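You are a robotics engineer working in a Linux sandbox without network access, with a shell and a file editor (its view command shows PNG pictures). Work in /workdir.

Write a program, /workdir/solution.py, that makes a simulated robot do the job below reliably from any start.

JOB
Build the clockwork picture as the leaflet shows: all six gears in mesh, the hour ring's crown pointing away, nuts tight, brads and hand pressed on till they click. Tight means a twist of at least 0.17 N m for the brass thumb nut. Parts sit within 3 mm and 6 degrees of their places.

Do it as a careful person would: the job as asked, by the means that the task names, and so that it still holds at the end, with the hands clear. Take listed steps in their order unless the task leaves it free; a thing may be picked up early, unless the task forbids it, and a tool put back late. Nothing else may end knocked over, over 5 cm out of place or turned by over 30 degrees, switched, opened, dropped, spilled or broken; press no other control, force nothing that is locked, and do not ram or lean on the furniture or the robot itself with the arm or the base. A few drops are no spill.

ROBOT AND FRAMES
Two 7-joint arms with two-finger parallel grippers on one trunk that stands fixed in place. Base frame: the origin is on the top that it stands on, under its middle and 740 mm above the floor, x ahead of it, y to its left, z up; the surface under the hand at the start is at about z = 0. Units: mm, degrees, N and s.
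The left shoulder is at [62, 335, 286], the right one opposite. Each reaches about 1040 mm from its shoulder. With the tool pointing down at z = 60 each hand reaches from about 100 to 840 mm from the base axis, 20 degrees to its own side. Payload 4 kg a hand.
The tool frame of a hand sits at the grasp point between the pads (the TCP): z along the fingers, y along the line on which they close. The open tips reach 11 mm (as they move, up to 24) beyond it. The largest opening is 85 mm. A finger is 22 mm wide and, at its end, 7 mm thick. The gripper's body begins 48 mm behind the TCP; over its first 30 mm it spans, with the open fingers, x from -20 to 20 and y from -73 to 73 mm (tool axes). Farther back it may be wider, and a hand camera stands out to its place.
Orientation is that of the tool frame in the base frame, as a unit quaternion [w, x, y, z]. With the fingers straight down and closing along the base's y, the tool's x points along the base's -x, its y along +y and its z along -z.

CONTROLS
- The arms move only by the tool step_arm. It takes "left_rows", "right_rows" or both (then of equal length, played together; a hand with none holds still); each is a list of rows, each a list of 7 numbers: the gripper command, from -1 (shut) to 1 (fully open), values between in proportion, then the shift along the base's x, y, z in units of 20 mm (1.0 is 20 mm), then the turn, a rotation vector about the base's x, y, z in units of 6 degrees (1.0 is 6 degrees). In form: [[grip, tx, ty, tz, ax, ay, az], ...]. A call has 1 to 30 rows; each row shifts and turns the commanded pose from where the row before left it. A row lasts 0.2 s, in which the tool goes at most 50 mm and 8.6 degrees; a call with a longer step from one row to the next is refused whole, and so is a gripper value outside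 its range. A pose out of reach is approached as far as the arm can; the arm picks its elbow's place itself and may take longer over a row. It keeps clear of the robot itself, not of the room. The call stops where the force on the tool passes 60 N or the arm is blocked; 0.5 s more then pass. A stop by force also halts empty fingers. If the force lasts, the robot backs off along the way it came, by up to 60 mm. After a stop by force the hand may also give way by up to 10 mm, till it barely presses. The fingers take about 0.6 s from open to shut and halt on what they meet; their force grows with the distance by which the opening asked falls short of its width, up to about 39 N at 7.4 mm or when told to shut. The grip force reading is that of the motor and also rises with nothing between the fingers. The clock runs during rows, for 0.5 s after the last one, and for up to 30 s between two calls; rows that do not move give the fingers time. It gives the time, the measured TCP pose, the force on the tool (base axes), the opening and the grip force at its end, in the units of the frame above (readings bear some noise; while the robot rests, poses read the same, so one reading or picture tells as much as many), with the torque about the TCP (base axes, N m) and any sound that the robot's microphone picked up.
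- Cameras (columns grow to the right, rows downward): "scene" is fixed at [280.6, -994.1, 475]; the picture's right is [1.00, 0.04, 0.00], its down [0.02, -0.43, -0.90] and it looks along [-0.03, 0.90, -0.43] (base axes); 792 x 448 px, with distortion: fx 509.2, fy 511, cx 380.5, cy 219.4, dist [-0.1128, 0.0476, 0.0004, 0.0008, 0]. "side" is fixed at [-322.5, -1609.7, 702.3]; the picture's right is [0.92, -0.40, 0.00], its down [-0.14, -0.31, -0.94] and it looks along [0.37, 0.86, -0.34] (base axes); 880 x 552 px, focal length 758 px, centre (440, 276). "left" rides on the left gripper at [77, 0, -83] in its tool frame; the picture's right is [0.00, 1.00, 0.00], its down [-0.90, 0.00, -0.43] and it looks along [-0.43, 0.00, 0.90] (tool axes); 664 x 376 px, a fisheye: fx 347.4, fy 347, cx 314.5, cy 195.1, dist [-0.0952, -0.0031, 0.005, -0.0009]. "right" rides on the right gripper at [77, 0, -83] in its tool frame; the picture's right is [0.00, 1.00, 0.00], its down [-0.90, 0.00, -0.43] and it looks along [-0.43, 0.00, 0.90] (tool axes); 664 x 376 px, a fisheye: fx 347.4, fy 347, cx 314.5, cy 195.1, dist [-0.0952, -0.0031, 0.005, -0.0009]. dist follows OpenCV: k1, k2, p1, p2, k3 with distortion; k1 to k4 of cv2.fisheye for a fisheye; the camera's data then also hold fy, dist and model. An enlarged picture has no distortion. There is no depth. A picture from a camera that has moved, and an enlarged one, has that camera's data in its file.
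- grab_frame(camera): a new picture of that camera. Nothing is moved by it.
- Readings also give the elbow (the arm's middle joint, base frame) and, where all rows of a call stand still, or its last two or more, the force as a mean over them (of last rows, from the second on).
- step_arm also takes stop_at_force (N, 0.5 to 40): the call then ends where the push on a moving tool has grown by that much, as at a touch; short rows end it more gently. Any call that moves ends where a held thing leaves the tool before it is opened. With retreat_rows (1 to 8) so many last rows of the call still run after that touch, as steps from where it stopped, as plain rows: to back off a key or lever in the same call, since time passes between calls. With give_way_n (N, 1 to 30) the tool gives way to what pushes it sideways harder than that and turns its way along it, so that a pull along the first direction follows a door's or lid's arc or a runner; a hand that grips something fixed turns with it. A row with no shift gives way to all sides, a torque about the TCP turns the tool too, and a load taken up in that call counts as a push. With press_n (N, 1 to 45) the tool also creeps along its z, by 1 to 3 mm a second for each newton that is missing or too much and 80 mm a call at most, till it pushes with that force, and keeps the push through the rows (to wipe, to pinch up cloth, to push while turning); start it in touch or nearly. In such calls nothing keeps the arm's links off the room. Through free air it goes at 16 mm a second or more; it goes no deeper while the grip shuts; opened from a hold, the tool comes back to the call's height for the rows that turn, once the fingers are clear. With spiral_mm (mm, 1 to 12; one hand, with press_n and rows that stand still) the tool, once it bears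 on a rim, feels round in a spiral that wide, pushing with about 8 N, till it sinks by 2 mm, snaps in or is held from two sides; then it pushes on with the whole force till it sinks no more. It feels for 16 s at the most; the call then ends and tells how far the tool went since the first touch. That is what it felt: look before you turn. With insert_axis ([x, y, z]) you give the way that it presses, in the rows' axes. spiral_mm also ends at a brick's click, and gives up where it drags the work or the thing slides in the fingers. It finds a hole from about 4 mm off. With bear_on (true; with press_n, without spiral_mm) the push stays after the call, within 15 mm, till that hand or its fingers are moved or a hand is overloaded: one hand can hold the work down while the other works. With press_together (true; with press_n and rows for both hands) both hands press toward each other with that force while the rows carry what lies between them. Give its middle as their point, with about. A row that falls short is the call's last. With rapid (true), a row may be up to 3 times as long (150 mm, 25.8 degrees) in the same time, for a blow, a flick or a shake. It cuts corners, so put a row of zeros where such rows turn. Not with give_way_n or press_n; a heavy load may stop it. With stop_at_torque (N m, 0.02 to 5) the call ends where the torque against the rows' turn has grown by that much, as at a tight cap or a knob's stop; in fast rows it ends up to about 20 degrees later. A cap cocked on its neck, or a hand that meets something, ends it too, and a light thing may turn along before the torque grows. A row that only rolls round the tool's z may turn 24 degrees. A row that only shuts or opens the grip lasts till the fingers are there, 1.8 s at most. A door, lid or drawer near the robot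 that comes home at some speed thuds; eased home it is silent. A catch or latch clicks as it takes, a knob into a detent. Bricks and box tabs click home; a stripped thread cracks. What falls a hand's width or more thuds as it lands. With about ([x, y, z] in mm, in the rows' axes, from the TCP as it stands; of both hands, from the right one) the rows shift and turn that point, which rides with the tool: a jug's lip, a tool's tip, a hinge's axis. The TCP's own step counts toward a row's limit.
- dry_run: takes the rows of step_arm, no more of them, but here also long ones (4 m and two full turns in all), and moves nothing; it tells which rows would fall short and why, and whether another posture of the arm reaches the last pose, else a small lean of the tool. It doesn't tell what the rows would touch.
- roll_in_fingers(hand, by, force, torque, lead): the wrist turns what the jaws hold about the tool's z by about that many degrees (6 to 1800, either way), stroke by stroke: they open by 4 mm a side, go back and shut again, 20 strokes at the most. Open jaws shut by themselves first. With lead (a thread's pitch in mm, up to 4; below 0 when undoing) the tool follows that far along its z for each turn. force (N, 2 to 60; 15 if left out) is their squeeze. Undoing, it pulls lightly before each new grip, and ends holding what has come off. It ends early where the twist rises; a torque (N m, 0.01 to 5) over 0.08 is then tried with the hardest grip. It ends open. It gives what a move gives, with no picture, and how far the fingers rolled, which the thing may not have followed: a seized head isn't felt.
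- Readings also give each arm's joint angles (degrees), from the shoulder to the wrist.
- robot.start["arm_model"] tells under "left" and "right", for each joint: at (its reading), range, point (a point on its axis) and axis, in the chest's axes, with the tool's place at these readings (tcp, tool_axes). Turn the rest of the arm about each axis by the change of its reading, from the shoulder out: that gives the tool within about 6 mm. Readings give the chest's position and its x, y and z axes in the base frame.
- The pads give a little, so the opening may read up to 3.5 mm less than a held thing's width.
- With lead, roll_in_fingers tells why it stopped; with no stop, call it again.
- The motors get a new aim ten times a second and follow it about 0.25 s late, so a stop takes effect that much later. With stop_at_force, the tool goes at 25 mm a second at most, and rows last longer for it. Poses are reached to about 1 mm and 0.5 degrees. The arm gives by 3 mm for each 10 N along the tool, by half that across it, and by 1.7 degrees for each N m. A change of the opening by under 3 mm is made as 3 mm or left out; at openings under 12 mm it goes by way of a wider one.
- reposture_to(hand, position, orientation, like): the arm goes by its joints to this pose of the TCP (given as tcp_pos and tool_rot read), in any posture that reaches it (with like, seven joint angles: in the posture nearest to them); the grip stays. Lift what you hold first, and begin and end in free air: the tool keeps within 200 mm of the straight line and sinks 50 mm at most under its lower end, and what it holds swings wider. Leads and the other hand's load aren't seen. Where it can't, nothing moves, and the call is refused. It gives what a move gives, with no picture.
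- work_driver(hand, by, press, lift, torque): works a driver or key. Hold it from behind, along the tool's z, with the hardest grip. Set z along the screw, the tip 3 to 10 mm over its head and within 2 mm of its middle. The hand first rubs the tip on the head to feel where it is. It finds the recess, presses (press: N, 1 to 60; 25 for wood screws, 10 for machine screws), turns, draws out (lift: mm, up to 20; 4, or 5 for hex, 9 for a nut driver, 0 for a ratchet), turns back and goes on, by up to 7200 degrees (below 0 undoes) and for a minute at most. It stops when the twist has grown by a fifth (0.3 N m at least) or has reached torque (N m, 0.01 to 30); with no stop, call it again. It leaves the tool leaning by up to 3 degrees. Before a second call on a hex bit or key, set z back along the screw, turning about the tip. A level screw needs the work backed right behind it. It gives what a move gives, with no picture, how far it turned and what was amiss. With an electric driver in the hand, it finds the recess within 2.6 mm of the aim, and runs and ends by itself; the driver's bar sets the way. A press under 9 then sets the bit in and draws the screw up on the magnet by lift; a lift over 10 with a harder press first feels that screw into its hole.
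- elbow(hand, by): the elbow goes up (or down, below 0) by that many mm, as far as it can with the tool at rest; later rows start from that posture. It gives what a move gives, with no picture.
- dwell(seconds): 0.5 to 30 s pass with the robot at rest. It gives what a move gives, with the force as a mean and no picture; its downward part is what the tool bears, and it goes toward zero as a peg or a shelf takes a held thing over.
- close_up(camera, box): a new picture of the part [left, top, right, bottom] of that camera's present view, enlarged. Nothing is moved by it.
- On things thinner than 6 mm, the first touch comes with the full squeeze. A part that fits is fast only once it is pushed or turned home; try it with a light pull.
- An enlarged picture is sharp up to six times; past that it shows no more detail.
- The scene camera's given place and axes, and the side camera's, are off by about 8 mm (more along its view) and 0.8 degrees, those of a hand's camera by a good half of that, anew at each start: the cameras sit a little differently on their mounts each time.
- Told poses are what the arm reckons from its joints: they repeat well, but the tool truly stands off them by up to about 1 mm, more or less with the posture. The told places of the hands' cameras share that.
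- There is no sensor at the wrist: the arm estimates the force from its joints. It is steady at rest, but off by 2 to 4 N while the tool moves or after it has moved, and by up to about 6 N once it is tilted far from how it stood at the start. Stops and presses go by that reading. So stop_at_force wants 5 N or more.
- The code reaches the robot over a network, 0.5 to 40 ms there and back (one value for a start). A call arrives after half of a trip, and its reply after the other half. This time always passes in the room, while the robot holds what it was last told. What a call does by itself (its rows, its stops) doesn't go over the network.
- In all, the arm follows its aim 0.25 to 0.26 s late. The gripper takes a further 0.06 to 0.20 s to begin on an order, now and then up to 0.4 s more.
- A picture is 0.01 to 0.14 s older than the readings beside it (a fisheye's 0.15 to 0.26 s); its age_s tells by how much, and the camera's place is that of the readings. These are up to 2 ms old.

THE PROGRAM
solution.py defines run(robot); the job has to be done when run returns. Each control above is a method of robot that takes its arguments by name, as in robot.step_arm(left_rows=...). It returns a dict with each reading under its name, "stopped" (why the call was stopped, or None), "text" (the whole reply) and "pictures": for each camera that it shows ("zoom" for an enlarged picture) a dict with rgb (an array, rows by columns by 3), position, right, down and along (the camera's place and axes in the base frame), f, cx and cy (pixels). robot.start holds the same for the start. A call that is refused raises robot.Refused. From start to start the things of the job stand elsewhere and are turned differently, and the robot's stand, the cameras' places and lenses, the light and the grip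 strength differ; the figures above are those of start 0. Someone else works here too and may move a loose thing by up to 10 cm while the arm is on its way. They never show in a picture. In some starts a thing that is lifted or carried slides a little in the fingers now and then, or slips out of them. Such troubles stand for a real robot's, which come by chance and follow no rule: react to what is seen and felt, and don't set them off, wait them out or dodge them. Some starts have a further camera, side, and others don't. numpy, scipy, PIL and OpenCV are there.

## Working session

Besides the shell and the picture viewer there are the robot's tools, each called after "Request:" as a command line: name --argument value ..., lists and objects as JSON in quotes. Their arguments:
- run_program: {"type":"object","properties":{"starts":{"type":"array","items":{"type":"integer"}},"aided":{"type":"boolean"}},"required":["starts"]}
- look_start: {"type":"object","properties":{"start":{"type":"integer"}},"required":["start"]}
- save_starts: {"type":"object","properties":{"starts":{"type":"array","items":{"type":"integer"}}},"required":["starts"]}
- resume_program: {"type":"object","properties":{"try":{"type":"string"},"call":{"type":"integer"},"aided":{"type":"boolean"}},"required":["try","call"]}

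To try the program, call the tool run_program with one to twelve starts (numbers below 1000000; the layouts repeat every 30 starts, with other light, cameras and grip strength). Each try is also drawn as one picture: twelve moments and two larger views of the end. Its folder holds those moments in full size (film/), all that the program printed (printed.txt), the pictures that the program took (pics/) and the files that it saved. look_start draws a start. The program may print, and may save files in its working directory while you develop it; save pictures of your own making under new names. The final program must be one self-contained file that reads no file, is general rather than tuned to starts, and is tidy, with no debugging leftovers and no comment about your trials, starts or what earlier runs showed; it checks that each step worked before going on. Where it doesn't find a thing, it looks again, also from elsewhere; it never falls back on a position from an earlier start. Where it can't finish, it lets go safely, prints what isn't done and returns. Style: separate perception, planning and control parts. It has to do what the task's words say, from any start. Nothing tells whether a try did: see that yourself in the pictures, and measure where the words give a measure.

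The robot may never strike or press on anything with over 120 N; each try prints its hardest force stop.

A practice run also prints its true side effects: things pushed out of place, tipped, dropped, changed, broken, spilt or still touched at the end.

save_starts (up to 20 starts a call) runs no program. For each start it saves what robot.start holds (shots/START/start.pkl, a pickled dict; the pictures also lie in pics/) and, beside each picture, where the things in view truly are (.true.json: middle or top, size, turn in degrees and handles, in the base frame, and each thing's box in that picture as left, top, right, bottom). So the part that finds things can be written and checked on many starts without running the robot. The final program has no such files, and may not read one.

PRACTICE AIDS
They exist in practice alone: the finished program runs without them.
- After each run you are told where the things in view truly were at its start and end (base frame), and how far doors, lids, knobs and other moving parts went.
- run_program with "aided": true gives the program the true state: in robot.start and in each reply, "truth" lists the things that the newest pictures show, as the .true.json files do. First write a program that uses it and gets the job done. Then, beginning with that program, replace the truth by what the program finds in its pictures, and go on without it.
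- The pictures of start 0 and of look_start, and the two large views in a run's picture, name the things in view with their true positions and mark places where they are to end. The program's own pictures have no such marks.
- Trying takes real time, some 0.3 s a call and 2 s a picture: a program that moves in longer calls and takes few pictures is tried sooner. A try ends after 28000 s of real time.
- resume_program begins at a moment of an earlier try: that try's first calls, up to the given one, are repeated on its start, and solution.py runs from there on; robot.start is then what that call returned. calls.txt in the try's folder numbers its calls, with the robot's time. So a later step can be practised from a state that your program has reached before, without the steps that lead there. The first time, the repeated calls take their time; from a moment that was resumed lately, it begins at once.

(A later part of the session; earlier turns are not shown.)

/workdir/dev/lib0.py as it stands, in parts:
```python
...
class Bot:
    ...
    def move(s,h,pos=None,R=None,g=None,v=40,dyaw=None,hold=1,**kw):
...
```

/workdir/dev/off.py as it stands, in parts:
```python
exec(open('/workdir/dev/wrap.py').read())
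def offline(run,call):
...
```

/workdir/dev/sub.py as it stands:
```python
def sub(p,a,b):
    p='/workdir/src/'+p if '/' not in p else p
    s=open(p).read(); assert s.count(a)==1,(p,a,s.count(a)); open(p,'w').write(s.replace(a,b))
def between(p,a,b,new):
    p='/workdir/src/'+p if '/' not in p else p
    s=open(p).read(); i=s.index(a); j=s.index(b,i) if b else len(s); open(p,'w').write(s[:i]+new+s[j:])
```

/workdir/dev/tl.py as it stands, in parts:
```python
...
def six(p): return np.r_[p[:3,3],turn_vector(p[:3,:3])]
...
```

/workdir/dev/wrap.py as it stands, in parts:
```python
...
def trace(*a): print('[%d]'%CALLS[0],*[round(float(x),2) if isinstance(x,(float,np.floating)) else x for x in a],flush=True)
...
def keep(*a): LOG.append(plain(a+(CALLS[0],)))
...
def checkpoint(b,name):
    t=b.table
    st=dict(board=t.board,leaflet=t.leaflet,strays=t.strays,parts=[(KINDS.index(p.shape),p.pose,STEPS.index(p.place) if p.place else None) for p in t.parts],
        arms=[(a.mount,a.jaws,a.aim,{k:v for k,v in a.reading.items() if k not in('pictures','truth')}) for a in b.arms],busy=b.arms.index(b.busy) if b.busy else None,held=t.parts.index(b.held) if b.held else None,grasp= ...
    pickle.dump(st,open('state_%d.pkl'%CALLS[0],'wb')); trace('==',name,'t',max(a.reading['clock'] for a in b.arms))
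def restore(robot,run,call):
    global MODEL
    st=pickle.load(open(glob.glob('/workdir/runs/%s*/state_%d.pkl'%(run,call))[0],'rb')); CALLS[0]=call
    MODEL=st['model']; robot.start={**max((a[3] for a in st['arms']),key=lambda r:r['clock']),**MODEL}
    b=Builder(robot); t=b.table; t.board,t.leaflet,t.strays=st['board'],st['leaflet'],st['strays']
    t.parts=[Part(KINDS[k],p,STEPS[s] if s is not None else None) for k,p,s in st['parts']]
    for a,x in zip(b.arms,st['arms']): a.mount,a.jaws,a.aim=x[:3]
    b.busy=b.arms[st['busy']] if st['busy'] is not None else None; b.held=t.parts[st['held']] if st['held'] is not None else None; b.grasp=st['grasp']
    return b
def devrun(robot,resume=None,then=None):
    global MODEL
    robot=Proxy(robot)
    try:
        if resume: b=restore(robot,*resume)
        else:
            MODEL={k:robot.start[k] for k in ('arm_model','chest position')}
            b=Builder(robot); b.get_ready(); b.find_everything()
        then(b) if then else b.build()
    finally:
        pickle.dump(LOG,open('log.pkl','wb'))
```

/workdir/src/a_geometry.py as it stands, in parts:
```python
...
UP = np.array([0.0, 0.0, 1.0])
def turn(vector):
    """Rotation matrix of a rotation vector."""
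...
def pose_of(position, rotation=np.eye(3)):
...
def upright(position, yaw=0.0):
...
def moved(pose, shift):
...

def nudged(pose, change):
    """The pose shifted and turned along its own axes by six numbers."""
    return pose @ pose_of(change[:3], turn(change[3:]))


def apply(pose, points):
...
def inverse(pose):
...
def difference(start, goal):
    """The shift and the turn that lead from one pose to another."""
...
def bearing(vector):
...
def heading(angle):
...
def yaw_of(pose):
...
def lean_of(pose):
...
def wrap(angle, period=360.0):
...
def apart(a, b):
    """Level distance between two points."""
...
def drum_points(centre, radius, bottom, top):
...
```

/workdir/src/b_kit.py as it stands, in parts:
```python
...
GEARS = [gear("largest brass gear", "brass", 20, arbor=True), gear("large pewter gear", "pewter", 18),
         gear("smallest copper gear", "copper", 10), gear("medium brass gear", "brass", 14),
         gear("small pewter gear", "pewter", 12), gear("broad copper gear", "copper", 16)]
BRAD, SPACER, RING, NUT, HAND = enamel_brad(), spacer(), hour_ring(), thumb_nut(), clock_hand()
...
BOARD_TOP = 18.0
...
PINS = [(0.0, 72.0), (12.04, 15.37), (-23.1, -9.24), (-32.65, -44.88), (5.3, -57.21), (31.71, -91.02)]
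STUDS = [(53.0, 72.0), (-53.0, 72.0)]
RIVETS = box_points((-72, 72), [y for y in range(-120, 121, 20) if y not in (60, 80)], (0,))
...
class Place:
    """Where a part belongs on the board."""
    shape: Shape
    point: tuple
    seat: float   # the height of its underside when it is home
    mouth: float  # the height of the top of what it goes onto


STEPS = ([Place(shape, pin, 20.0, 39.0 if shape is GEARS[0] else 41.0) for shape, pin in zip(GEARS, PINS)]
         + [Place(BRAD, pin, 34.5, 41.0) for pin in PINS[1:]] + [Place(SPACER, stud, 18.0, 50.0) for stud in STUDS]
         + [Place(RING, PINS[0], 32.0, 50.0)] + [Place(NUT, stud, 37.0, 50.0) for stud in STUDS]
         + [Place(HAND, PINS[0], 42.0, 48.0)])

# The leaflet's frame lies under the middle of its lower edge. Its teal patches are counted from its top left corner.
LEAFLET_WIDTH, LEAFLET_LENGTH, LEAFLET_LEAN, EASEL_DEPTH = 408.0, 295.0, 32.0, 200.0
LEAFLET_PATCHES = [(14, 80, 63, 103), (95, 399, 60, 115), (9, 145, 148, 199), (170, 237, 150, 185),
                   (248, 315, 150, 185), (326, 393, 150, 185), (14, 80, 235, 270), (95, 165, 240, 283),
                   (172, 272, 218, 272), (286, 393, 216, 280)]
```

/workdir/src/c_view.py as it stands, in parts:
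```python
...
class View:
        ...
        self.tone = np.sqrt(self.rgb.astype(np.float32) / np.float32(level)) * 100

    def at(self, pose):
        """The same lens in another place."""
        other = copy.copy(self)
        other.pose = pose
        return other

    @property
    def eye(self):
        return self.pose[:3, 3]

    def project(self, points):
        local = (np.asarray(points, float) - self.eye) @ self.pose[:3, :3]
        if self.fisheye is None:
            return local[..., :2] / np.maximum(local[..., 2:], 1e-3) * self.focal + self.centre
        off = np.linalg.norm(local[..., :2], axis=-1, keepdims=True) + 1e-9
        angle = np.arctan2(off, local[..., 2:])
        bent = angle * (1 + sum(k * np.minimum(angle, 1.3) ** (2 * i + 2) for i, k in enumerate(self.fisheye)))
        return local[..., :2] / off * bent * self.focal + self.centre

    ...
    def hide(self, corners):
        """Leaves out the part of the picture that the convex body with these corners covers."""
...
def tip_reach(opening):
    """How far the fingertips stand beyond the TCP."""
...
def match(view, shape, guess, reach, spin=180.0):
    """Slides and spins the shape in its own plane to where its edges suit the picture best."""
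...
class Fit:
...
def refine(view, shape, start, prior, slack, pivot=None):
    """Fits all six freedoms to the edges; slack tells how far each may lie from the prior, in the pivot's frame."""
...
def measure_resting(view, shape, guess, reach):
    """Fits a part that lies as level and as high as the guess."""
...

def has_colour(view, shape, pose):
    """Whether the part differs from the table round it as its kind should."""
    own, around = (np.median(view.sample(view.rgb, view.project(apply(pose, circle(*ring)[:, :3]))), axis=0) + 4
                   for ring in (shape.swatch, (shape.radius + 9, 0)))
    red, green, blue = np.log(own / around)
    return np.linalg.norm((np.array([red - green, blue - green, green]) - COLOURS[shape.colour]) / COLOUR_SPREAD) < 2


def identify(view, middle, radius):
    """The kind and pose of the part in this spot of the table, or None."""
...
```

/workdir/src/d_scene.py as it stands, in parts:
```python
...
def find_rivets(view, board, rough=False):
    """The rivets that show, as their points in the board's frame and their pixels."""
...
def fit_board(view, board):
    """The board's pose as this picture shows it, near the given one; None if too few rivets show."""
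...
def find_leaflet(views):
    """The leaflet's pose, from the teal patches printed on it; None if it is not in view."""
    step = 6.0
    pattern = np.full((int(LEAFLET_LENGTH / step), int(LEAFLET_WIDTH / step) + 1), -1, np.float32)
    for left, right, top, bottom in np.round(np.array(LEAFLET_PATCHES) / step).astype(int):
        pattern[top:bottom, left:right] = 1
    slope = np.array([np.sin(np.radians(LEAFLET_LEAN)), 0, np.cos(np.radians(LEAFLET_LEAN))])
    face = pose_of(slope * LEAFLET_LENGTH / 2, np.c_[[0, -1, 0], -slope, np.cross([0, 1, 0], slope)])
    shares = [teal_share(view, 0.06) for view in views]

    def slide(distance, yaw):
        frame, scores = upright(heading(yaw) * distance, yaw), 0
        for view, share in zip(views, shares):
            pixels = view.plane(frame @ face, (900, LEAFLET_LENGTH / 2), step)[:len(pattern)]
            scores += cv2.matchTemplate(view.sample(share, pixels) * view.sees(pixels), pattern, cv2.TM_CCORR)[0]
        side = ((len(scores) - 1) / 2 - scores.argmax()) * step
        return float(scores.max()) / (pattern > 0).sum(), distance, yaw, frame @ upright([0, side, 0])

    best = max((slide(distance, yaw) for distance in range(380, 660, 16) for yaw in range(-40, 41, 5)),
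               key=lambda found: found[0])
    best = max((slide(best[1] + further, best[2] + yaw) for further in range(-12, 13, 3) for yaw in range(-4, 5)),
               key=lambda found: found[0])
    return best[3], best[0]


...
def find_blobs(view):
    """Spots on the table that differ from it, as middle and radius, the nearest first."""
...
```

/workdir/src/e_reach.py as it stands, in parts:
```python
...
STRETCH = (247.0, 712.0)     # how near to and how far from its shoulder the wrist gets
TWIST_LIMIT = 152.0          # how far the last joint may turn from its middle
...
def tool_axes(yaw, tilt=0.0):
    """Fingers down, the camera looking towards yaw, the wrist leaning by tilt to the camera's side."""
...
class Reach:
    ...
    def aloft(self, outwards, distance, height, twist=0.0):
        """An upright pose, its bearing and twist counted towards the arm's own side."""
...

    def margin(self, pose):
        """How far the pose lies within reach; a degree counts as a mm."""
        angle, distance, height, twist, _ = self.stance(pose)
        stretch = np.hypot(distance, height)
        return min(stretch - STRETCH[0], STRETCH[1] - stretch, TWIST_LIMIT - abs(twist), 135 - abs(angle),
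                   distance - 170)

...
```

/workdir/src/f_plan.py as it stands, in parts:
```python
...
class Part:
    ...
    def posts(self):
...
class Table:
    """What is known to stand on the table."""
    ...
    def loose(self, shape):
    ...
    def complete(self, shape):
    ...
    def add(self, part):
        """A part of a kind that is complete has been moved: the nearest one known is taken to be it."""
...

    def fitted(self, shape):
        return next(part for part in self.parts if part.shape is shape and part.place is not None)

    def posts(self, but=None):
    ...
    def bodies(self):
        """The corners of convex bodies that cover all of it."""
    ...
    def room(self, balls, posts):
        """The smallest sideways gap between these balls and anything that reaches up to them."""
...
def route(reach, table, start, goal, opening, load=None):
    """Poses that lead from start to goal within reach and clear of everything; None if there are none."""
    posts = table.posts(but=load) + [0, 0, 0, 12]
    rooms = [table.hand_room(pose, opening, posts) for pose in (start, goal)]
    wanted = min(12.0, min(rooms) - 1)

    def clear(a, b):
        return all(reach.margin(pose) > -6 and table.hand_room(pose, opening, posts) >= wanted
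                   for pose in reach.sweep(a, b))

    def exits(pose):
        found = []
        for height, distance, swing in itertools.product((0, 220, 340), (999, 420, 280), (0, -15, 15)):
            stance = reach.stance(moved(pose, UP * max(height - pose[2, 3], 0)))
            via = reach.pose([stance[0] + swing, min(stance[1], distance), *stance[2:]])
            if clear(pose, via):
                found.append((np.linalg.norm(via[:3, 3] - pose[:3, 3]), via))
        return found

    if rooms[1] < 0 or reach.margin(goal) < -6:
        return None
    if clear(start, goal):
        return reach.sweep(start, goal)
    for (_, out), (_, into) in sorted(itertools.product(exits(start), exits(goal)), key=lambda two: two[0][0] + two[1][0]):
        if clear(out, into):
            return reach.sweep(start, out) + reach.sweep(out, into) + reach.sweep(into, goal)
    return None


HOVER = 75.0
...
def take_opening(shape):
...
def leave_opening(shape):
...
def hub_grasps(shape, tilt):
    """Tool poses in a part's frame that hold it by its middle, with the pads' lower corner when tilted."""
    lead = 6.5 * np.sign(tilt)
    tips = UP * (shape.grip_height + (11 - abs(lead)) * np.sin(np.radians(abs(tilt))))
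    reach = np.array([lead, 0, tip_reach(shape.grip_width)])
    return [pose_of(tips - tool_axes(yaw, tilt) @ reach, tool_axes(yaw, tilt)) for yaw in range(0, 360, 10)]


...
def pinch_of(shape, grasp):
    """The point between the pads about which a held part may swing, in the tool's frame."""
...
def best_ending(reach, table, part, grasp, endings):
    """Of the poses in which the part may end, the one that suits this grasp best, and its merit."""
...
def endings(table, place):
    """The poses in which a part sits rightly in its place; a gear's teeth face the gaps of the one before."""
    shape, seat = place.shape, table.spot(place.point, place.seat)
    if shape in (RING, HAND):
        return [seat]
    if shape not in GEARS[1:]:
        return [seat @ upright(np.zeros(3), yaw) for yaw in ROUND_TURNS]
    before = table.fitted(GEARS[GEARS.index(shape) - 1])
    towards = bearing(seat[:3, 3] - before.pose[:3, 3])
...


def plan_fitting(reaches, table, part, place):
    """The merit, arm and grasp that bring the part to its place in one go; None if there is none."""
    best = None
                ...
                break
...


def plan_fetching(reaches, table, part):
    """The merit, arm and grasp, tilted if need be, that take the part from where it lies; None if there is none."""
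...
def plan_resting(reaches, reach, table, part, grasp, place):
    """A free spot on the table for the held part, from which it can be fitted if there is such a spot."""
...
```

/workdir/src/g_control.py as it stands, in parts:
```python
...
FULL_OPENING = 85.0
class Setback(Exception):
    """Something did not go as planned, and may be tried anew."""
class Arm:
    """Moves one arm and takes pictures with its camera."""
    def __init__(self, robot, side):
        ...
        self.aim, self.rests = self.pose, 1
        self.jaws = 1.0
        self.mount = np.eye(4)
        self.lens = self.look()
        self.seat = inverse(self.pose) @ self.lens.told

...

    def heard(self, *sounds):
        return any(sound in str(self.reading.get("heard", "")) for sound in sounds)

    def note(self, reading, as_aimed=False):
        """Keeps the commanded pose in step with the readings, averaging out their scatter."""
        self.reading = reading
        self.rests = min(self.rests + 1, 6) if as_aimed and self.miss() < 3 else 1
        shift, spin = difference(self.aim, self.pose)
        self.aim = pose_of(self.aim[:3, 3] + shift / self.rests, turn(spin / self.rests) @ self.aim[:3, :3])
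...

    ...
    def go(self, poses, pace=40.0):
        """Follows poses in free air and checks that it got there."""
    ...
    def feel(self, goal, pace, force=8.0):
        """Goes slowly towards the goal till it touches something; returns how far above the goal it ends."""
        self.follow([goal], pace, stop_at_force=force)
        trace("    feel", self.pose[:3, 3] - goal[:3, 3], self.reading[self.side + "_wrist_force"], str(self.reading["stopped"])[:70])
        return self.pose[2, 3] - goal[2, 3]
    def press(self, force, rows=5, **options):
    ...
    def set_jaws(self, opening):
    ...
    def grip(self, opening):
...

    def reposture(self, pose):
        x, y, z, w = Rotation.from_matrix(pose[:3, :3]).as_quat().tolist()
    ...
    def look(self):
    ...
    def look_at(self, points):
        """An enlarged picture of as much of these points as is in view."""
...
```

```bash
cd /workdir; cp -r src /tmp/src_bak_020; cat > src/h_job.py <<'E'

# ======================================================================== the job

SAFE_HEIGHT = 335.0
CARRY_HEIGHT = 105.0
ATTEMPTS = 8
# Bearing, distance, height and twist of the poses from which an arm looks over the table.
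OVERVIEWS = [(-35, 430, SAFE_HEIGHT, 0), (-30, 320, SAFE_HEIGHT, 140), (-55, 330, SAFE_HEIGHT, 120)]
SURVEYS = [(-62, 330, 250, 20), (-20, 290, 230, 0), (50, 290, 230, 0), (15, 430, SAFE_HEIGHT, 0),
           (15, 330, SAFE_HEIGHT, 140), (-30, 300, 250, 110)]
# Twist and height of the poses from which an arm looks at the rivets to calibrate its camera.
CALIBRATIONS = [(130, 200), (45, 115), (-45, 200), (-130, 115), (-90, 160), (0, 150), (90, 130)]


class Builder:
    def __init__(self, robot):
        self.arms = [Arm(robot, side) for side in ("left", "right")]
        self.reaches = [arm.reach for arm in self.arms]
        self.table = Table([reach.shoulder for reach in self.reaches])
        self.busy = None   # the arm that is out over the table
        self.held = None   # the part in its fingers
        self.grasp = None  # the tool's pose in that part's frame
        self.done = []

    # ---------------------------------------------------------------- getting about

    def travel(self, arm, goal):
        if self.busy not in (None, arm):
            self.park(self.busy)
        self.busy = arm
        self.rise(arm)
        poses = route(arm.reach, self.table, arm.aim, goal, arm.span, self.held)
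        if poses is None:
            raise Setback(f"the {arm.side} arm has no clear way")
        arm.go(poses)

    def rise(self, arm):
        if arm.aim[2, 3] < CARRY_HEIGHT - 8:
            arm.go([at_height(arm.aim, CARRY_HEIGHT)], pace=20)

    def park(self, arm):
        twist = np.clip(arm.reach.stance(arm.aim)[3] * arm.reach.sign, -90, 90)
        self.travel(arm, arm.reach.aloft(50, 330, SAFE_HEIGHT, twist))
        self.busy = None

    def get_ready(self):
        for arm in self.arms:
            arm.go([moved(arm.aim, UP * max(SAFE_HEIGHT + 25 - arm.aim[2, 3], 1))])
        for arm in self.arms:
            arm.reposture(arm.reach.aloft(5, 330, SAFE_HEIGHT + 25))
            self.park(arm)

    def tour(self, stops):
        """Takes each arm to its pose, leaving out those that it cannot get to."""
        for arm, pose in stops:
            try:
                self.travel(arm, pose)
            except Setback as why:
                trace("  skipped", why)
                continue
            yield arm

    # ---------------------------------------------------------------- finding things

    def find_everything(self):
        overviews = self.find_board()
        for arm in self.arms[::-1]:
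            self.calibrate(arm)
            self.table.leaflet = find_leaflet([view.at(view.told @ own.mount) for own, view in overviews])
            for _ in self.tour((arm, arm.reach.aloft(*stance)) for stance in SURVEYS):
                self.scan(arm)
        trace("found", len(self.table.parts), six(self.table.leaflet))

    def find_board(self):
        """Looks from high up till the board and the leaflet are found; returns the views and their arms."""
        overviews = []
        for swing in (0, 25, -25):
            stops = [(arm, arm.reach.aloft(angle + swing, *rest)) for arm in self.arms for angle, *rest in OVERVIEWS]
            overviews += [(arm, arm.look()) for arm in self.tour(stops)]
            board, leaflet = (find([view for _, view in overviews]) for find in (rough_board, find_leaflet))
            if board is not None and leaflet is not None:
                self.table.board, self.table.leaflet = board, leaflet
                return overviews
        raise Setback("the board and the leaflet are not both to be seen")

    def calibrate(self, arm):
        board, sightings = self.table.board, []
        for _ in self.tour((arm, arm.reach.above(board[:3, 3], *stance)) for stance in CALIBRATIONS):
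            view = arm.look_at(apply(board, RIVETS * 1.15))
            points, pixels = find_rivets(view, board, rough=True)
            if len(points) >= 7:
                sightings.append((view, points, pixels))
            if len(sightings) >= 4:
                mount, found, error = calibrate(sightings, board)
                trace("mount", six(mount), six(found), error, [len(s[1]) for s in sightings])
                if error < 0.25:
                    arm.mount, self.table.board = mount, found
                    return
                sightings.remove(min(sightings, key=lambda sighting: len(sighting[1])))
        raise Setback(f"the {arm.side} camera cannot make out the board's rivets")

    def scan(self, arm):
        """Looks for parts that are not yet known."""
        view = arm.look()
        for body in self.table.bodies():
            view.hide(body)
        for middle, radius in find_blobs(view):
            if self.table.room(np.array([[*middle[:2], 0, 0]]), self.table.posts()) < 3:
                continue
            try:
                found = identify(arm.look_at(drum_points(middle, radius + 12, 0, 20)), middle, radius)
            except Setback:
                continue
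            trace("    blob", middle[:2], radius, found and found[0].name)
            if found:
                self.table.add(Part(*found))

    def search(self, shape, near=None):
        """Looks for a loose part of this kind, first round the given point and then everywhere."""
        stops = [(arm, arm.reach.aloft(*stance)) for arm in self.arms for stance in SURVEYS]
        if near is not None:
            arm = self.busy
            stops = [(arm, arm.reach.above(near, twist * arm.reach.sign, 230)) for twist in (0, 110, -110)] + stops
        for arm in self.arms:
            arm.set_jaws(FULL_OPENING)
        for arm in self.tour(stops):
            self.scan(arm)
            if self.table.complete(shape):
                return

    def sight_board(self, arm):
        board = fit_board(arm.look_at(apply(self.table.board, RIVETS * 1.1)), self.table.board)
        if board is None:
            raise Setback("the board does not show")
        trace("  board", six(board))
        self.table.move_board(upright([*board[:2, 3], BOARD_TOP], yaw_of(board)))
        return board

    def look_at_part(self, arm, shape, pose, margin):
        return arm.look_at(apply(pose, drum_points((0, 0), shape.radius + margin, 0, shape.height)))

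    def sight_held(self, arm, slack):
        """Measures how the part sits in the fingers."""
        shape, guess = self.held.shape, arm.pose @ inverse(self.grasp)
        view = self.look_at_part(arm, shape, guess, 8)
        fit = measure_held(view, shape, guess, arm.pose @ pose_of(pinch_of(shape, self.grasp)), slack)
        trace("  held", six(inverse(arm.pose) @ guess)[:3], (np.array(difference(guess, fit.pose)) @ arm.pose[:3, :3]).ravel(), fit.quality, fit.extent)
        keep("held", view, shape.name, guess, arm.pose, fit.pose)
        if not fit.good:
            raise Setback(f"the {shape.name} does not show in the fingers")
        self.grasp = inverse(fit.pose) @ arm.pose

    def sight_seat(self, arm, place, yaw):
        """The pose of the part that sits on this pin, seen from here or from elsewhere; None if there is none."""
        middle = self.table.spot(place.point, place.seat)[:3, 3]
        others = self.tour((arm, arm.reach.above(middle, twist, 125)) for twist in (0, 80, -80))
        for _ in itertools.chain([arm], others):
            seat = upright(self.table.spot(place.point, place.seat)[:3, 3], yaw)
            view = self.look_at_part(arm, place.shape, seat, 14)
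            fit = measure_on_pin(view, place.shape, seat, place.mouth - place.seat)
            trace("  seat", six(inverse(seat) @ fit.pose), fit.quality, fit.extent)
            keep("seat", view, place.shape.name, seat, arm.pose, fit.pose)
            if fit.good:
                return fit.pose
        return None

    # ---------------------------------------------------------------- taking and leaving

    def take(self, arm, part, grasp):
        shape, pose = part.shape, part.pose @ grasp
        part.refused.append(pose)
        arm.set_jaws(take_opening(shape))
        self.travel(arm, moved(pose, UP * HOVER))
        view = self.look_at_part(arm, shape, part.pose, 14)
        fit = measure_resting(view, shape, part.pose, 12)
        trace("  lies", shape.name, arm.side, six(fit.pose), fit.quality, fit.extent, arm.reach.stance(pose))
        keep("lies", view, shape.name, part.pose, arm.pose, fit.pose)
        if not fit.good:
            self.table.parts.remove(part)
            self.search(shape, part.pose[:3, 3])
            raise Setback(f"the {shape.name} was not where it had been")
        spin = 0 if shape.period < 360 else wrap(yaw_of(fit.pose) - yaw_of(part.pose))
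        pose = pose_of(fit.pose[:3, 3], turn(UP * spin) @ part.pose[:3, :3]) @ grasp
        shift, part.pose = apart(fit.pose[:3, 3], part.pose[:3, 3]), fit.pose
        if shift > 6 or abs(spin) > 8:
            raise Setback(f"the {shape.name} has been moved")
        arm.go([moved(pose, UP * 30)], pace=20)
        if arm.feel(pose, 3.0) > 2.5:
            raise Setback(f"the fingers met something on their way down to the {shape.name}")
        arm.grip(0)
        trace("  opening", arm.opening, arm.pose[:3, 3] - pose[:3, 3])
        if abs(arm.opening - shape.grip_width) > 3:
            arm.grip(take_opening(shape))
            raise Setback(f"the fingers missed the {shape.name}")
        self.held, self.grasp = part, inverse(part.pose) @ arm.pose
        part.refused.clear()
        if lean_of(pose) > 175:
            self.sight_held(arm, (2, 1, 0.3, 0.3, 0.5, 3))

    def check_hold(self, arm):
        if arm.opening < self.held.shape.grip_width - 5:
            raise Setback(f"the {self.held.shape.name} slipped out of the fingers")

    def let_go(self, arm):
        part, self.held = self.held, None
        part.pose = arm.pose @ inverse(self.grasp)
        arm.grip(leave_opening(part.shape))

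    def put_down(self, arm, place=None):
        part = self.held
        spot = plan_resting(self.reaches, arm.reach, self.table, part, self.grasp, place)
        if spot is None:
            raise Setback("there is no free spot on the table")
        pose = spot @ self.grasp
        self.travel(arm, moved(pose, UP * HOVER))
        arm.go([moved(pose, UP * 15)], pace=20)
        arm.feel(moved(pose, -2 * UP), 1.2)
        self.let_go(arm)
        part.pose = spot

    def fetch(self, place):
        """Gets a part for this place into the fingers, setting it down within better reach if need be."""
        for _ in range(3):
            if not self.table.loose(place.shape):
                self.search(place.shape)
            parts = self.table.loose(place.shape)
            if not parts:
                raise Setback(f"no {place.shape.name} is to be seen")
            plans = [(plan, part) for part in parts if (plan := plan_fitting(self.reaches, self.table, part, place))]
            direct = bool(plans)
            plans = plans or [(plan, part) for part in parts if (plan := plan_fetching(self.reaches, self.table, part))]
            if not plans:
                for part in parts:
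                    part.refused.clear()
                raise Setback(f"the {place.shape.name} is out of reach")
            (_, reach, grasp), part = max(plans, key=lambda one: one[0][0])
            arm = self.arms[self.reaches.index(reach)]
            self.take(arm, part, grasp)
            if direct:
                return
            self.put_down(arm, place)
        raise Setback(f"the {place.shape.name} cannot be brought to its place")

    # ---------------------------------------------------------------- fitting

    def line_up(self, arm, place):
        """Brings the held part over its place; returns the pose in which it will be home."""
        _, ending = best_ending(arm.reach, self.table, self.held, self.grasp, endings(self.table, place))
        self.travel(arm, at_height(ending @ self.grasp, CARRY_HEIGHT))
        self.check_hold(arm)
        on_board = inverse(self.table.board) @ ending
        board = self.sight_board(arm)
        self.sight_held(arm, (2, 0.5, 1.0, 0.4, 1.5, 3))
        return board @ on_board

    def lower(self, arm, seat, clearance):
        """Lowers the held part from this far above its seat till it touches; returns how far short it stays."""
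        arm.go([moved(seat @ self.grasp, UP * clearance)], pace=15)
        short = arm.feel(moved(seat @ self.grasp, -UP), 1.2) - 1
        self.check_hold(arm)
        return short

    def slip_on(self, arm, place):
        """Puts the held part onto its pin, as far as it goes without force; returns the pose of its seat."""
        seat = self.line_up(arm, place)
        short = self.lower(arm, seat, place.mouth + 4 - place.seat)
        on_teeth = place.shape in GEARS and abs(short - GEAR_THICKNESS) < 2
        if short > place.rest and not on_teeth:
            arm.press(10, rows=2, spiral_mm=3)
            self.check_hold(arm)
            short = arm.pose[2, 3] - (seat @ self.grasp)[2, 3]
            trace("  spiral", short, (arm.pose - seat @ self.grasp)[:2, 3], arm.reading["stopped"])
        for share in (0.2, -0.2, 0.45) if place.shape in GEARS else ():
            if abs(short - GEAR_THICKNESS) < 2.5:
                short = self.lower(arm, seat @ upright(np.zeros(3), share * place.shape.period), GEAR_THICKNESS + 3)
        trace("  short", short)
        if short > place.rest:
            raise Setback(f"the {place.shape.name} stopped {short:.1f} mm short of its seat")
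        return seat

    def press_home(self, arm, part):
        """Presses on the part with the shut fingertips till it clicks."""
        top = self.table.spot(part.place.point, part.place.seat + part.shape.height + tip_reach(0))
        home = pose_of(top[:3, 3], tool_axes(bearing(arm.aim[:, 1]) - 90))
        self.rise(arm)
        arm.set_jaws(0)
        if apart(arm.aim[:3, 3], home[:3, 3]) > 10:
            self.travel(arm, at_height(home, CARRY_HEIGHT))
        arm.go([moved(home, UP * 14)], pace=10)
        arm.feel(moved(home, -2 * UP), 1.0)
        for force in (25, 35, 45):
            arm.press(force)
            trace("  press", force, arm.pose[:3, 3] - home[:3, 3], arm.reading[arm.side + "_wrist_force"])
            if arm.clicked:
                return
        raise Setback(f"the {part.shape.name} did not click")

    def tighten(self, arm, home):
        """Runs the nut down to this height of the tool, tightens it and makes sure that it bears the twist."""
        for _ in range(6):
            short = arm.pose[2, 3] - home
            arm.roll(np.clip(360 * short / THREAD_PITCH + 120, 240, 1440), NUT_TORQUE)
            if arm.pose[2, 3] - home < 2:
                arm.roll(60, NUT_TORQUE)
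                if "twist" in str(arm.roll(45, NUT_PROOF)):
                    return
        raise Setback("the nut does not come tight")

    def mount(self, place):
        """Brings a part onto its pin and lets go of it."""
        if self.held is None:
            self.fetch(place)
        arm, part = self.busy, self.held
        arm.clicked = False
        seat = self.slip_on(arm, place)
        self.let_go(arm)
        part.place = place
        return part

    def fit(self, place):
        """One step of the leaflet, taken up where a setback may have left it."""
        part = self.table.occupant(place) or self.mount(place)
        arm, shape = self.busy, place.shape
        if shape is NUT:
            self.tighten(arm, place.seat + self.grasp[2, 3])
        elif shape in (BRAD, HAND) and not arm.clicked:
            if shape is HAND: checkpoint(self, "hand on")
            self.press_home(arm, part)
        self.rise(arm)
        self.check_seat(arm, part)

    def check_seat(self, arm, part):
        place, name = part.place, part.shape.name
        self.sight_board(arm)
        pose = self.sight_seat(arm, place, yaw_of(part.pose))
        if pose is None:
            if not place.fast:
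                self.table.parts.remove(part)
                raise Setback(f"the {name} does not show in its place")
            return
        part.pose = pose
        if not sits_right(self.table, part) and not place.fast:
            part.place = None
            raise Setback(f"the {name} does not sit right")

    def recover(self, place, attempt):
        """Looks for a part that was lost, or sets one down that will not go on, to take it anew."""
        arm, part = self.busy, self.held
        if part is None:
            return
        if arm.opening > part.shape.grip_width - 5:
            if attempt % 2:
                self.put_down(arm, place)
            return
        self.held, fell = None, (arm.pose @ inverse(self.grasp))[:3, 3]
        self.table.parts.remove(part)
        self.search(part.shape, fell)

    def build(self):
        for number, place in enumerate(STEPS):
            if place in self.done:
                continue
            checkpoint(self, f"step {number} {place.shape.name}")
            for attempt in range(ATTEMPTS):
                try:
                    if attempt:
                        self.recover(place, attempt - 1)
                    self.fit(place)
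                    break
                except Setback as why:
                    print("Setback:", why)
                    checkpoint(self, "setback")
            else:
                raise Setback(f"the {place.shape.name} could not be fitted")
            self.done.append(place)

    def withdraw(self):
        """Sets down what is held and takes the hand away from the work."""
        arm = self.busy
        if self.held:
            try:
                self.put_down(arm)
            except Setback:
                arm.feel(at_height(arm.aim, tip_reach(arm.opening)), 3.0)
                self.let_go(arm)
        if arm:
            self.park(arm)


def run(robot):
    builder = Builder(robot)
    for stages in ((builder.get_ready, builder.find_everything, builder.build), (builder.withdraw,)):
        try:
            for stage in stages:
                stage()
        except (Setback, robot.Refused) as why:
            print("Giving up:", why)
    missing = [place.shape.name for place in STEPS if place not in builder.done]
    print("Not done: " + ", ".join(missing) if missing else "The clockwork picture is built.")
E
python - <<'E'
exec(open('/workdir/dev/sub.py').read())
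sub('a_geometry.py','''def nudged(''','''def at_height(pose, height):
    return moved(pose, UP * (height - pose[2, 3]))


def nudged(''')
between('b_kit.py','''    mouth: float  # the height''','''# The leaflet's frame''','''    mouth: float  # the height of the top of what it goes onto
    rest: float = 2.0   # how far above its seat it may stop when it is slipped on
    fast: bool = False  # whether it ends fixed to the board


STEPS = ([Place(shape, pin, 20.0, 39.0 if shape is GEARS[0] else 41.0) for shape, pin in zip(GEARS, PINS)]
         + [Place(BRAD, pin, 34.5, 41.0, rest=4.0, fast=True) for pin in PINS[1:]]
         + [Place(SPACER, stud, 18.0, 50.0) for stud in STUDS]
         + [Place(RING, PINS[0], 32.0, 50.0)]
         + [Place(NUT, stud, 37.0, 50.0, rest=9.0, fast=True) for stud in STUDS]
         + [Place(HAND, PINS[0], 42.0, 48.0, rest=4.0, fast=True)])
GEAR_THICKNESS = 6.0
THREAD_PITCH = 1.0
NUT_TORQUE, NUT_PROOF = 0.3, 0.22  # N m; both lie well above what is asked, as the wrist's reading scatters

''')
sub('c_view.py','''def has_colour(''','''def measure_held(view, shape, guess, pinch, slack):
    """Fits a part in the fingers, allowing more than the slack if it has slid."""
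    found = match(view, shape, guess, 8, 15)
    fit = refine(view, shape, found, guess, slack, pinch)
    if not fit.good or np.linalg.norm(difference(guess, fit.pose)[0]) > 1.6:
        starts = [found, fit.pose]
        fits = [refine(view, shape, start, guess, (6, 1, 6, 1, 8, 8), pinch) for start in starts]
        fit = max(fits, key=lambda one: one.extent)
    return fit


def measure_on_pin(view, shape, seat, travel):
    """Fits a part that sits in this seat or hangs up to travel above it."""
    best = Fit(seat, 0.0, 0.0)
    for height in np.arange(0, travel + 3, 5.0):
        guess = moved(seat, UP * height)
        fit = refine(view, shape, match(view, shape, guess, 5), guess, (0.6, 0.6, 4, 2, 2, 30))
        best = max(best, fit, key=lambda one: one.extent)
        if best.quality > 0.7 and best.good and abs(best.pose[2, 3] - guess[2, 3]) < 2.5:
            break
    return best


def has_colour(''')
sub('d_scene.py','''    return best[3], best[0]
''','''    trace("leaflet", best[0])
    return best[3] if best[0] > 0.4 else None
''')
sub('e_reach.py','''    def margin(self, pose):''','''    def above(self, point, twist, height):
        """An upright pose at this height from which the camera looks at the point."""
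        yaw = bearing(point - self.shoulder) + 180 + self.sign * twist
        position = point + heading(yaw) * (55 - 0.25 * height) + UP * (height - point[2])
        stance = self.stance(pose_of(position, tool_axes(yaw)))
        stance[1] = np.clip(stance[1], 255, np.sqrt((STRETCH[1] - 10) ** 2 - stance[2] ** 2))
        stance[3] = np.clip(stance[3], 5 - TWIST_LIMIT, TWIST_LIMIT - 5)
        return self.pose(stance)

    def margin(self, pose):''')
sub('f_plan.py','''    def fitted(self, shape):
        return next(part for part in self.parts if part.shape is shape and part.place is not None)
''','''    def occupant(self, place):
        return next((part for part in self.parts if part.place is place), None)

    def move_board(self, board):
        for part in self.parts:
            if part.place is not None:
                part.pose = board @ inverse(self.board) @ part.pose
        self.board = board
''')
sub('f_plan.py','before = table.fitted(GEARS[GEARS.index(shape) - 1])','before = table.occupant(STEPS[STEPS.index(place) - 1])')
sub('f_plan.py','''    wanted = min(12.0, min(rooms) - 1)
''','''    wanted, margin = min(12.0, min(rooms) - 1), min(-6.0, reach.margin(start) - 1)
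''')
sub('f_plan.py','reach.margin(pose) > -6 and table','reach.margin(pose) > margin and table')
sub('f_plan.py','''    return [pose_of(tips - tool_axes(yaw, tilt) @ reach, tool_axes(yaw, tilt)) for yaw in range(0, 360, 10)]
''','''    yaws = [yaw for yaw in range(0, 360, 10) if shape is not HAND or abs(wrap(yaw, 180)) <= 20]
    return [pose_of(tips - tool_axes(yaw, tilt) @ reach, tool_axes(yaw, tilt)) for yaw in yaws]
''')
sub('f_plan.py','''def plan_fitting(''','''def sits_right(table, part):
    offset = inverse(table.spot(part.place.point, part.place.seat)) @ part.pose
    askew = abs(yaw_of(offset)) if part.shape.period == 360 else 0
    return np.hypot(*offset[:2, 3]) < 2.5 and offset[2, 3] < 2.6 and lean_of(offset) < 3 and askew < 4


def plan_fitting(''')
sub('g_control.py','''        self.jaws = 1.0
''','''        self.jaws = 1.0
        self.clicked = False
''')
sub('g_control.py','''    def heard(self, *sounds):
        return any(sound in str(self.reading.get("heard", "")) for sound in sounds)
''','''    @property
    def span(self):
        """The widest that the jaws stand during the next move."""
        return max(self.opening, (self.jaws + 1) * FULL_OPENING / 2)
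''')
sub('g_control.py','''        self.reading = reading
        self.rests''','''        self.reading = reading
        self.clicked |= any(sound in str(reading.get("heard")) for sound in ("snap", "click"))
        self.rests''')
sub('g_control.py','''    def reposture(self, pose):''','''    def roll(self, angle, torque):
        """Screws down what lies between the fingers; returns why that stopped, if it did."""
        stopped = self.note(self.robot.roll_in_fingers(hand=self.side, by=float(angle), lead=THREAD_PITCH, torque=torque))
        self.set_jaws(self.opening)
        trace("    roll", angle, torque, self.pose[:3, 3], self.reading.get("fingers rolled"), self.reading.get("strokes"), stopped, self.reach.stance(self.pose))
        return stopped

    def reposture(self, pose):''')
sub('/workdir/dev/wrap.py',"grasp=b.grasp,model=MODEL)","grasp=b.grasp,model=MODEL,done=[STEPS.index(p) for p in b.done],clicked=[a.clicked for a in b.arms])")
sub('/workdir/dev/wrap.py',"""b.grasp=st['grasp']
""","""b.grasp=st['grasp']
    b.done=[STEPS[k] for k in st['done']] if 'done' in st else [p.place for p in t.parts if p.place]
    for a,c in zip(b.arms,st.get('clicked',(False,False))): a.clicked=c
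""")
sub('/workdir/dev/wrap.py',"        then(b) if then else b.build()\n","        then(b) if then else b.build()\n        b.withdraw(); print('DONE', len(b.done))\n")
E
cat > solution.py <<'E'
exec(open('/workdir/dev/wrap.py').read())
def run(robot): devrun(robot,('017',407))
E
python -c "exec(open('/workdir/dev/wrap.py').read())"
```

```text
(no output)
```

Request:
resume_program --try "017_start6" --call 407 --aided true

```text
start 6: the program crashed; ended at 1033 s after 45 calls; force stops 0; side effects: none; picture: runs/021_start6/film.png
truly, at the start (base frame, mm): largest brass gear middle [393.0, 180.0, 14.0], turned 87.0 degrees; large pewter gear middle [130.0, -422.0, 7.0], turned -96.0 degrees; smallest copper gear middle [478.0, 289.0, 7.0], turned 115.0 degrees; medium brass gear middle [284.0, -259.0, 7.0], turned -104.0 degrees; small pewter gear middle [102.0, -225.0, 7.0], turned 19.0 degrees; broad copper gear middle [415.0, -400.0, 7.0], turned -42.0 degrees; copper spacer middle [97.0, 62.0, 7.0], turned -79.0 degrees; copper spacer middle [407.0, 397.0, 7.0], turned -131.0 degrees; hour ring middle [265.0, 302.0, 12.0], turned 0.0 degrees; enamel brad middle [155.0, -121.0, 6.0], turned -3.0 degrees; enamel brad middle [107.0, -113.0, 6.0], turned 136.0 degrees; enamel brad middle [242.0, -187.0, 6.0], turned -6.0 degrees; enamel brad middle [152.0, -41.0, 6.0], turned 146.0 degrees; enamel brad middle [438.0, -8.0, 6.0], turned -83.0 degrees; brass thumb nut middle [183.0, 14.0, 7.0], turned -132.0 degrees; brass thumb nut middle [159.0, 327.0, 7.0], turned -108.0 degrees
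truly, at the end (base frame, mm): 
 1380.77 0.3 [369.3  73.   65.3] 900.0 6 None [-39.98 403.46  89.49 145.51  -0.39]
[426]     roll 60 0.3 [369.1  72.9  65. ] 60.0 1 None [-40.1  402.81  89.19 146.68  -0.37]
[427]     roll 45 0.22 [368.9  73.1  64.9] 45.0 1 None [-40.18 402.37  89.08 162.69  -0.28]
[428]     roll 300.77 0.3 [368.6  71.9  64.1] 237.0 4 the twist at the wrist rose to the torque asked for [-40.27 406.41  88.26 -24.25   0.89]
[429]     roll 60 0.3 [368.6  72.1  64.4] 47.0 2 the twist at the wrist rose to the torque asked for [-40.2  406.65  88.56 -33.38   0.92]
[430]     roll 45 0.22 [368.6  72.2  64.3] 0.0 2 the twist at the wrist rose to the torque asked for [-40.19 407.2   88.45 -33.39   1.01]
[432]   board [315.34   0.77  17.86   0.03   0.04  -0.  ]
[433]   seat [ 0.11  0.15 -0.05 -0.02  0.3  -5.74] 0.98 0.78
[433] == step 15 brass thumb nut t 976.1
[437]   lies brass thumb nut right [159.74 326.66   0.     0.     0.    -2.74] 0.98 0.79 [  73.71  596.82   35.28 -124.65   19.99]
[439]     feel [0.26 0.76 0.13] [-2.1, -0.3, -0.4] None
[440]   opening 24.4 [0.26 0.76 0.03]
Setback: the right arm did not get there: stopped in row 13 (right hand): the held thing left the tool; the commanded pose is now the measured one
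[442] == setback t 1021.3
[445]     blob [248.93 150.  ] 15.07 None
[446]     blob [-38. 218.] 34.06 None
[447]     blob [-42. 485.] 70.66 None
[448]     blob [-49.93 138.58] 29.21 None
[451]     blob [248. 150.] 14.14 brass thumb nut
[452]     blob [543. 253.] 19.03 None
Setback: the brass thumb nut is out of reach
[452] == setback t 1032.4
Setback: the brass thumb nut is out of reach
[452] == setback t 1032.4
Setback: the brass thumb nut is out of reach
[452] == setback t 1032.4
Setback: the brass thumb nut is out of reach
[452] == setback t 1032.4
Setback: the brass thumb nut is out of reach
[452] == setback t 1032.4
Setback: the brass thumb nut is out of reach
[452] == setback t 1032.4
Setback: the brass thumb nut is out of reach
[452] == setback t 1032.4
Traceback (most recent call last):
  File "solution.py", line 2, in run
    def run(robot): devrun(robot,('017',407))
                    ~~~~~~^^^^^^^^^^^^^^^^^^^
  File "<string>", line 45, in devrun
  File "src", line 1502, in build
<run_path>.Setback: the brass thumb nut could not be fitted
```

```bash
cd /workdir; cut -c1-220 runs/021_start6/printed.txt | head -20; ls runs/021_start6/pics | grep png | tr '\n' ' '; python dev/mont.py 021 3 520 $(ls runs/021_start6/pics | grep png | tail -12 | cut -c1-3)
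```

```text
[409] == step 14 brass thumb nut t 723.5
[412]   lies brass thumb nut left [182.36  14.95   0.06  -0.01   0.     3.48] 0.98 0.79 [-68.71 337.82  51.64  88.68  -0.01]
[414]     feel [ 0.45 -0.26 -0.01] [-0.9, 0.2, -1.0] None
[415]   opening 24.8 [ 0.45 -0.36  0.09]
[416]   held [-0.37 -0.38 27.54] [ 0.36  0.06  0.01  0.05 -0.03 -0.3 ] 0.99 0.67
[419]   board [315.41   1.05  17.78  -0.    -0.04  -0.07]
[420]   held [-0.01 -0.32 27.55] [-0.44  0.25 -0.15  0.05 -0.1  -0.01] 0.97 0.65
[422]     feel [-0.   -0.07  7.09] [-1.3, -0.4, -0.4] stopped in row 14 (left hand): the force on the tool changed by as muc
[422]   short 6.09
[424]     roll 1440.0 0.3 [369.   73.3  67.9] 930.0 6 None [-39.27 402.83  92.08 144.96   0.16]
[425]     roll 1380.77 0.3 [369.3  73.   65.3] 900.0 6 None [-39.98 403.46  89.49 145.51  -0.39]
[426]     roll 60 0.3 [369.1  72.9  65. ] 60.0 1 None [-40.1  402.81  89.19 146.68  -0.37]
[427]     roll 45 0.22 [368.9  73.1  64.9] 45.0 1 None [-40.18 402.37  89.08 162.69  -0.28]
[428]     roll 300.77 0.3 [368.6  71.9  64.1] 237.0 4 the twist at the wrist rose to the torque asked for [-40.27 406.41  88.26 -24.25   0.89]
[429]     roll 60 0.3 [368.6  72.1  64.4] 47.0 2 the twist at the wrist rose to the torque asked for [-40.2  406.65  88.56 -33.38   0.92]
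[430]     roll 45 0.22 [368.6  72.2  64.3] 0.0 2 the twist at the wrist rose to the torque asked for [-40.19 407.2   88.45 -33.39   1.01]
[432]   board [315.34   0.77  17.86   0.03   0.04  -0.  ]
[433]   seat [ 0.11  0.15 -0.05 -0.02  0.3  -5.74] 0.98 0.78
[433] == step 15 brass thumb nut t 976.1
[437]   lies brass thumb nut right [159.74 326.66   0.     0.     0.    -2.74] 0.98 0.79 [  73.71  596.82   35.28 -124.65   19.99]
458_zoom.png 459_left.png 460_right.png 463_zoom.png 467_zoom.png 470_zoom.png 471_zoom.png 486_zoom.png 487_zoom.png 491_zoom.png 499_right.png 500_zoom.png 501_zoom.png 502_zoom.png 503_zoom.png 505_right.png 506_zoom.png 507_zoom.png 
```

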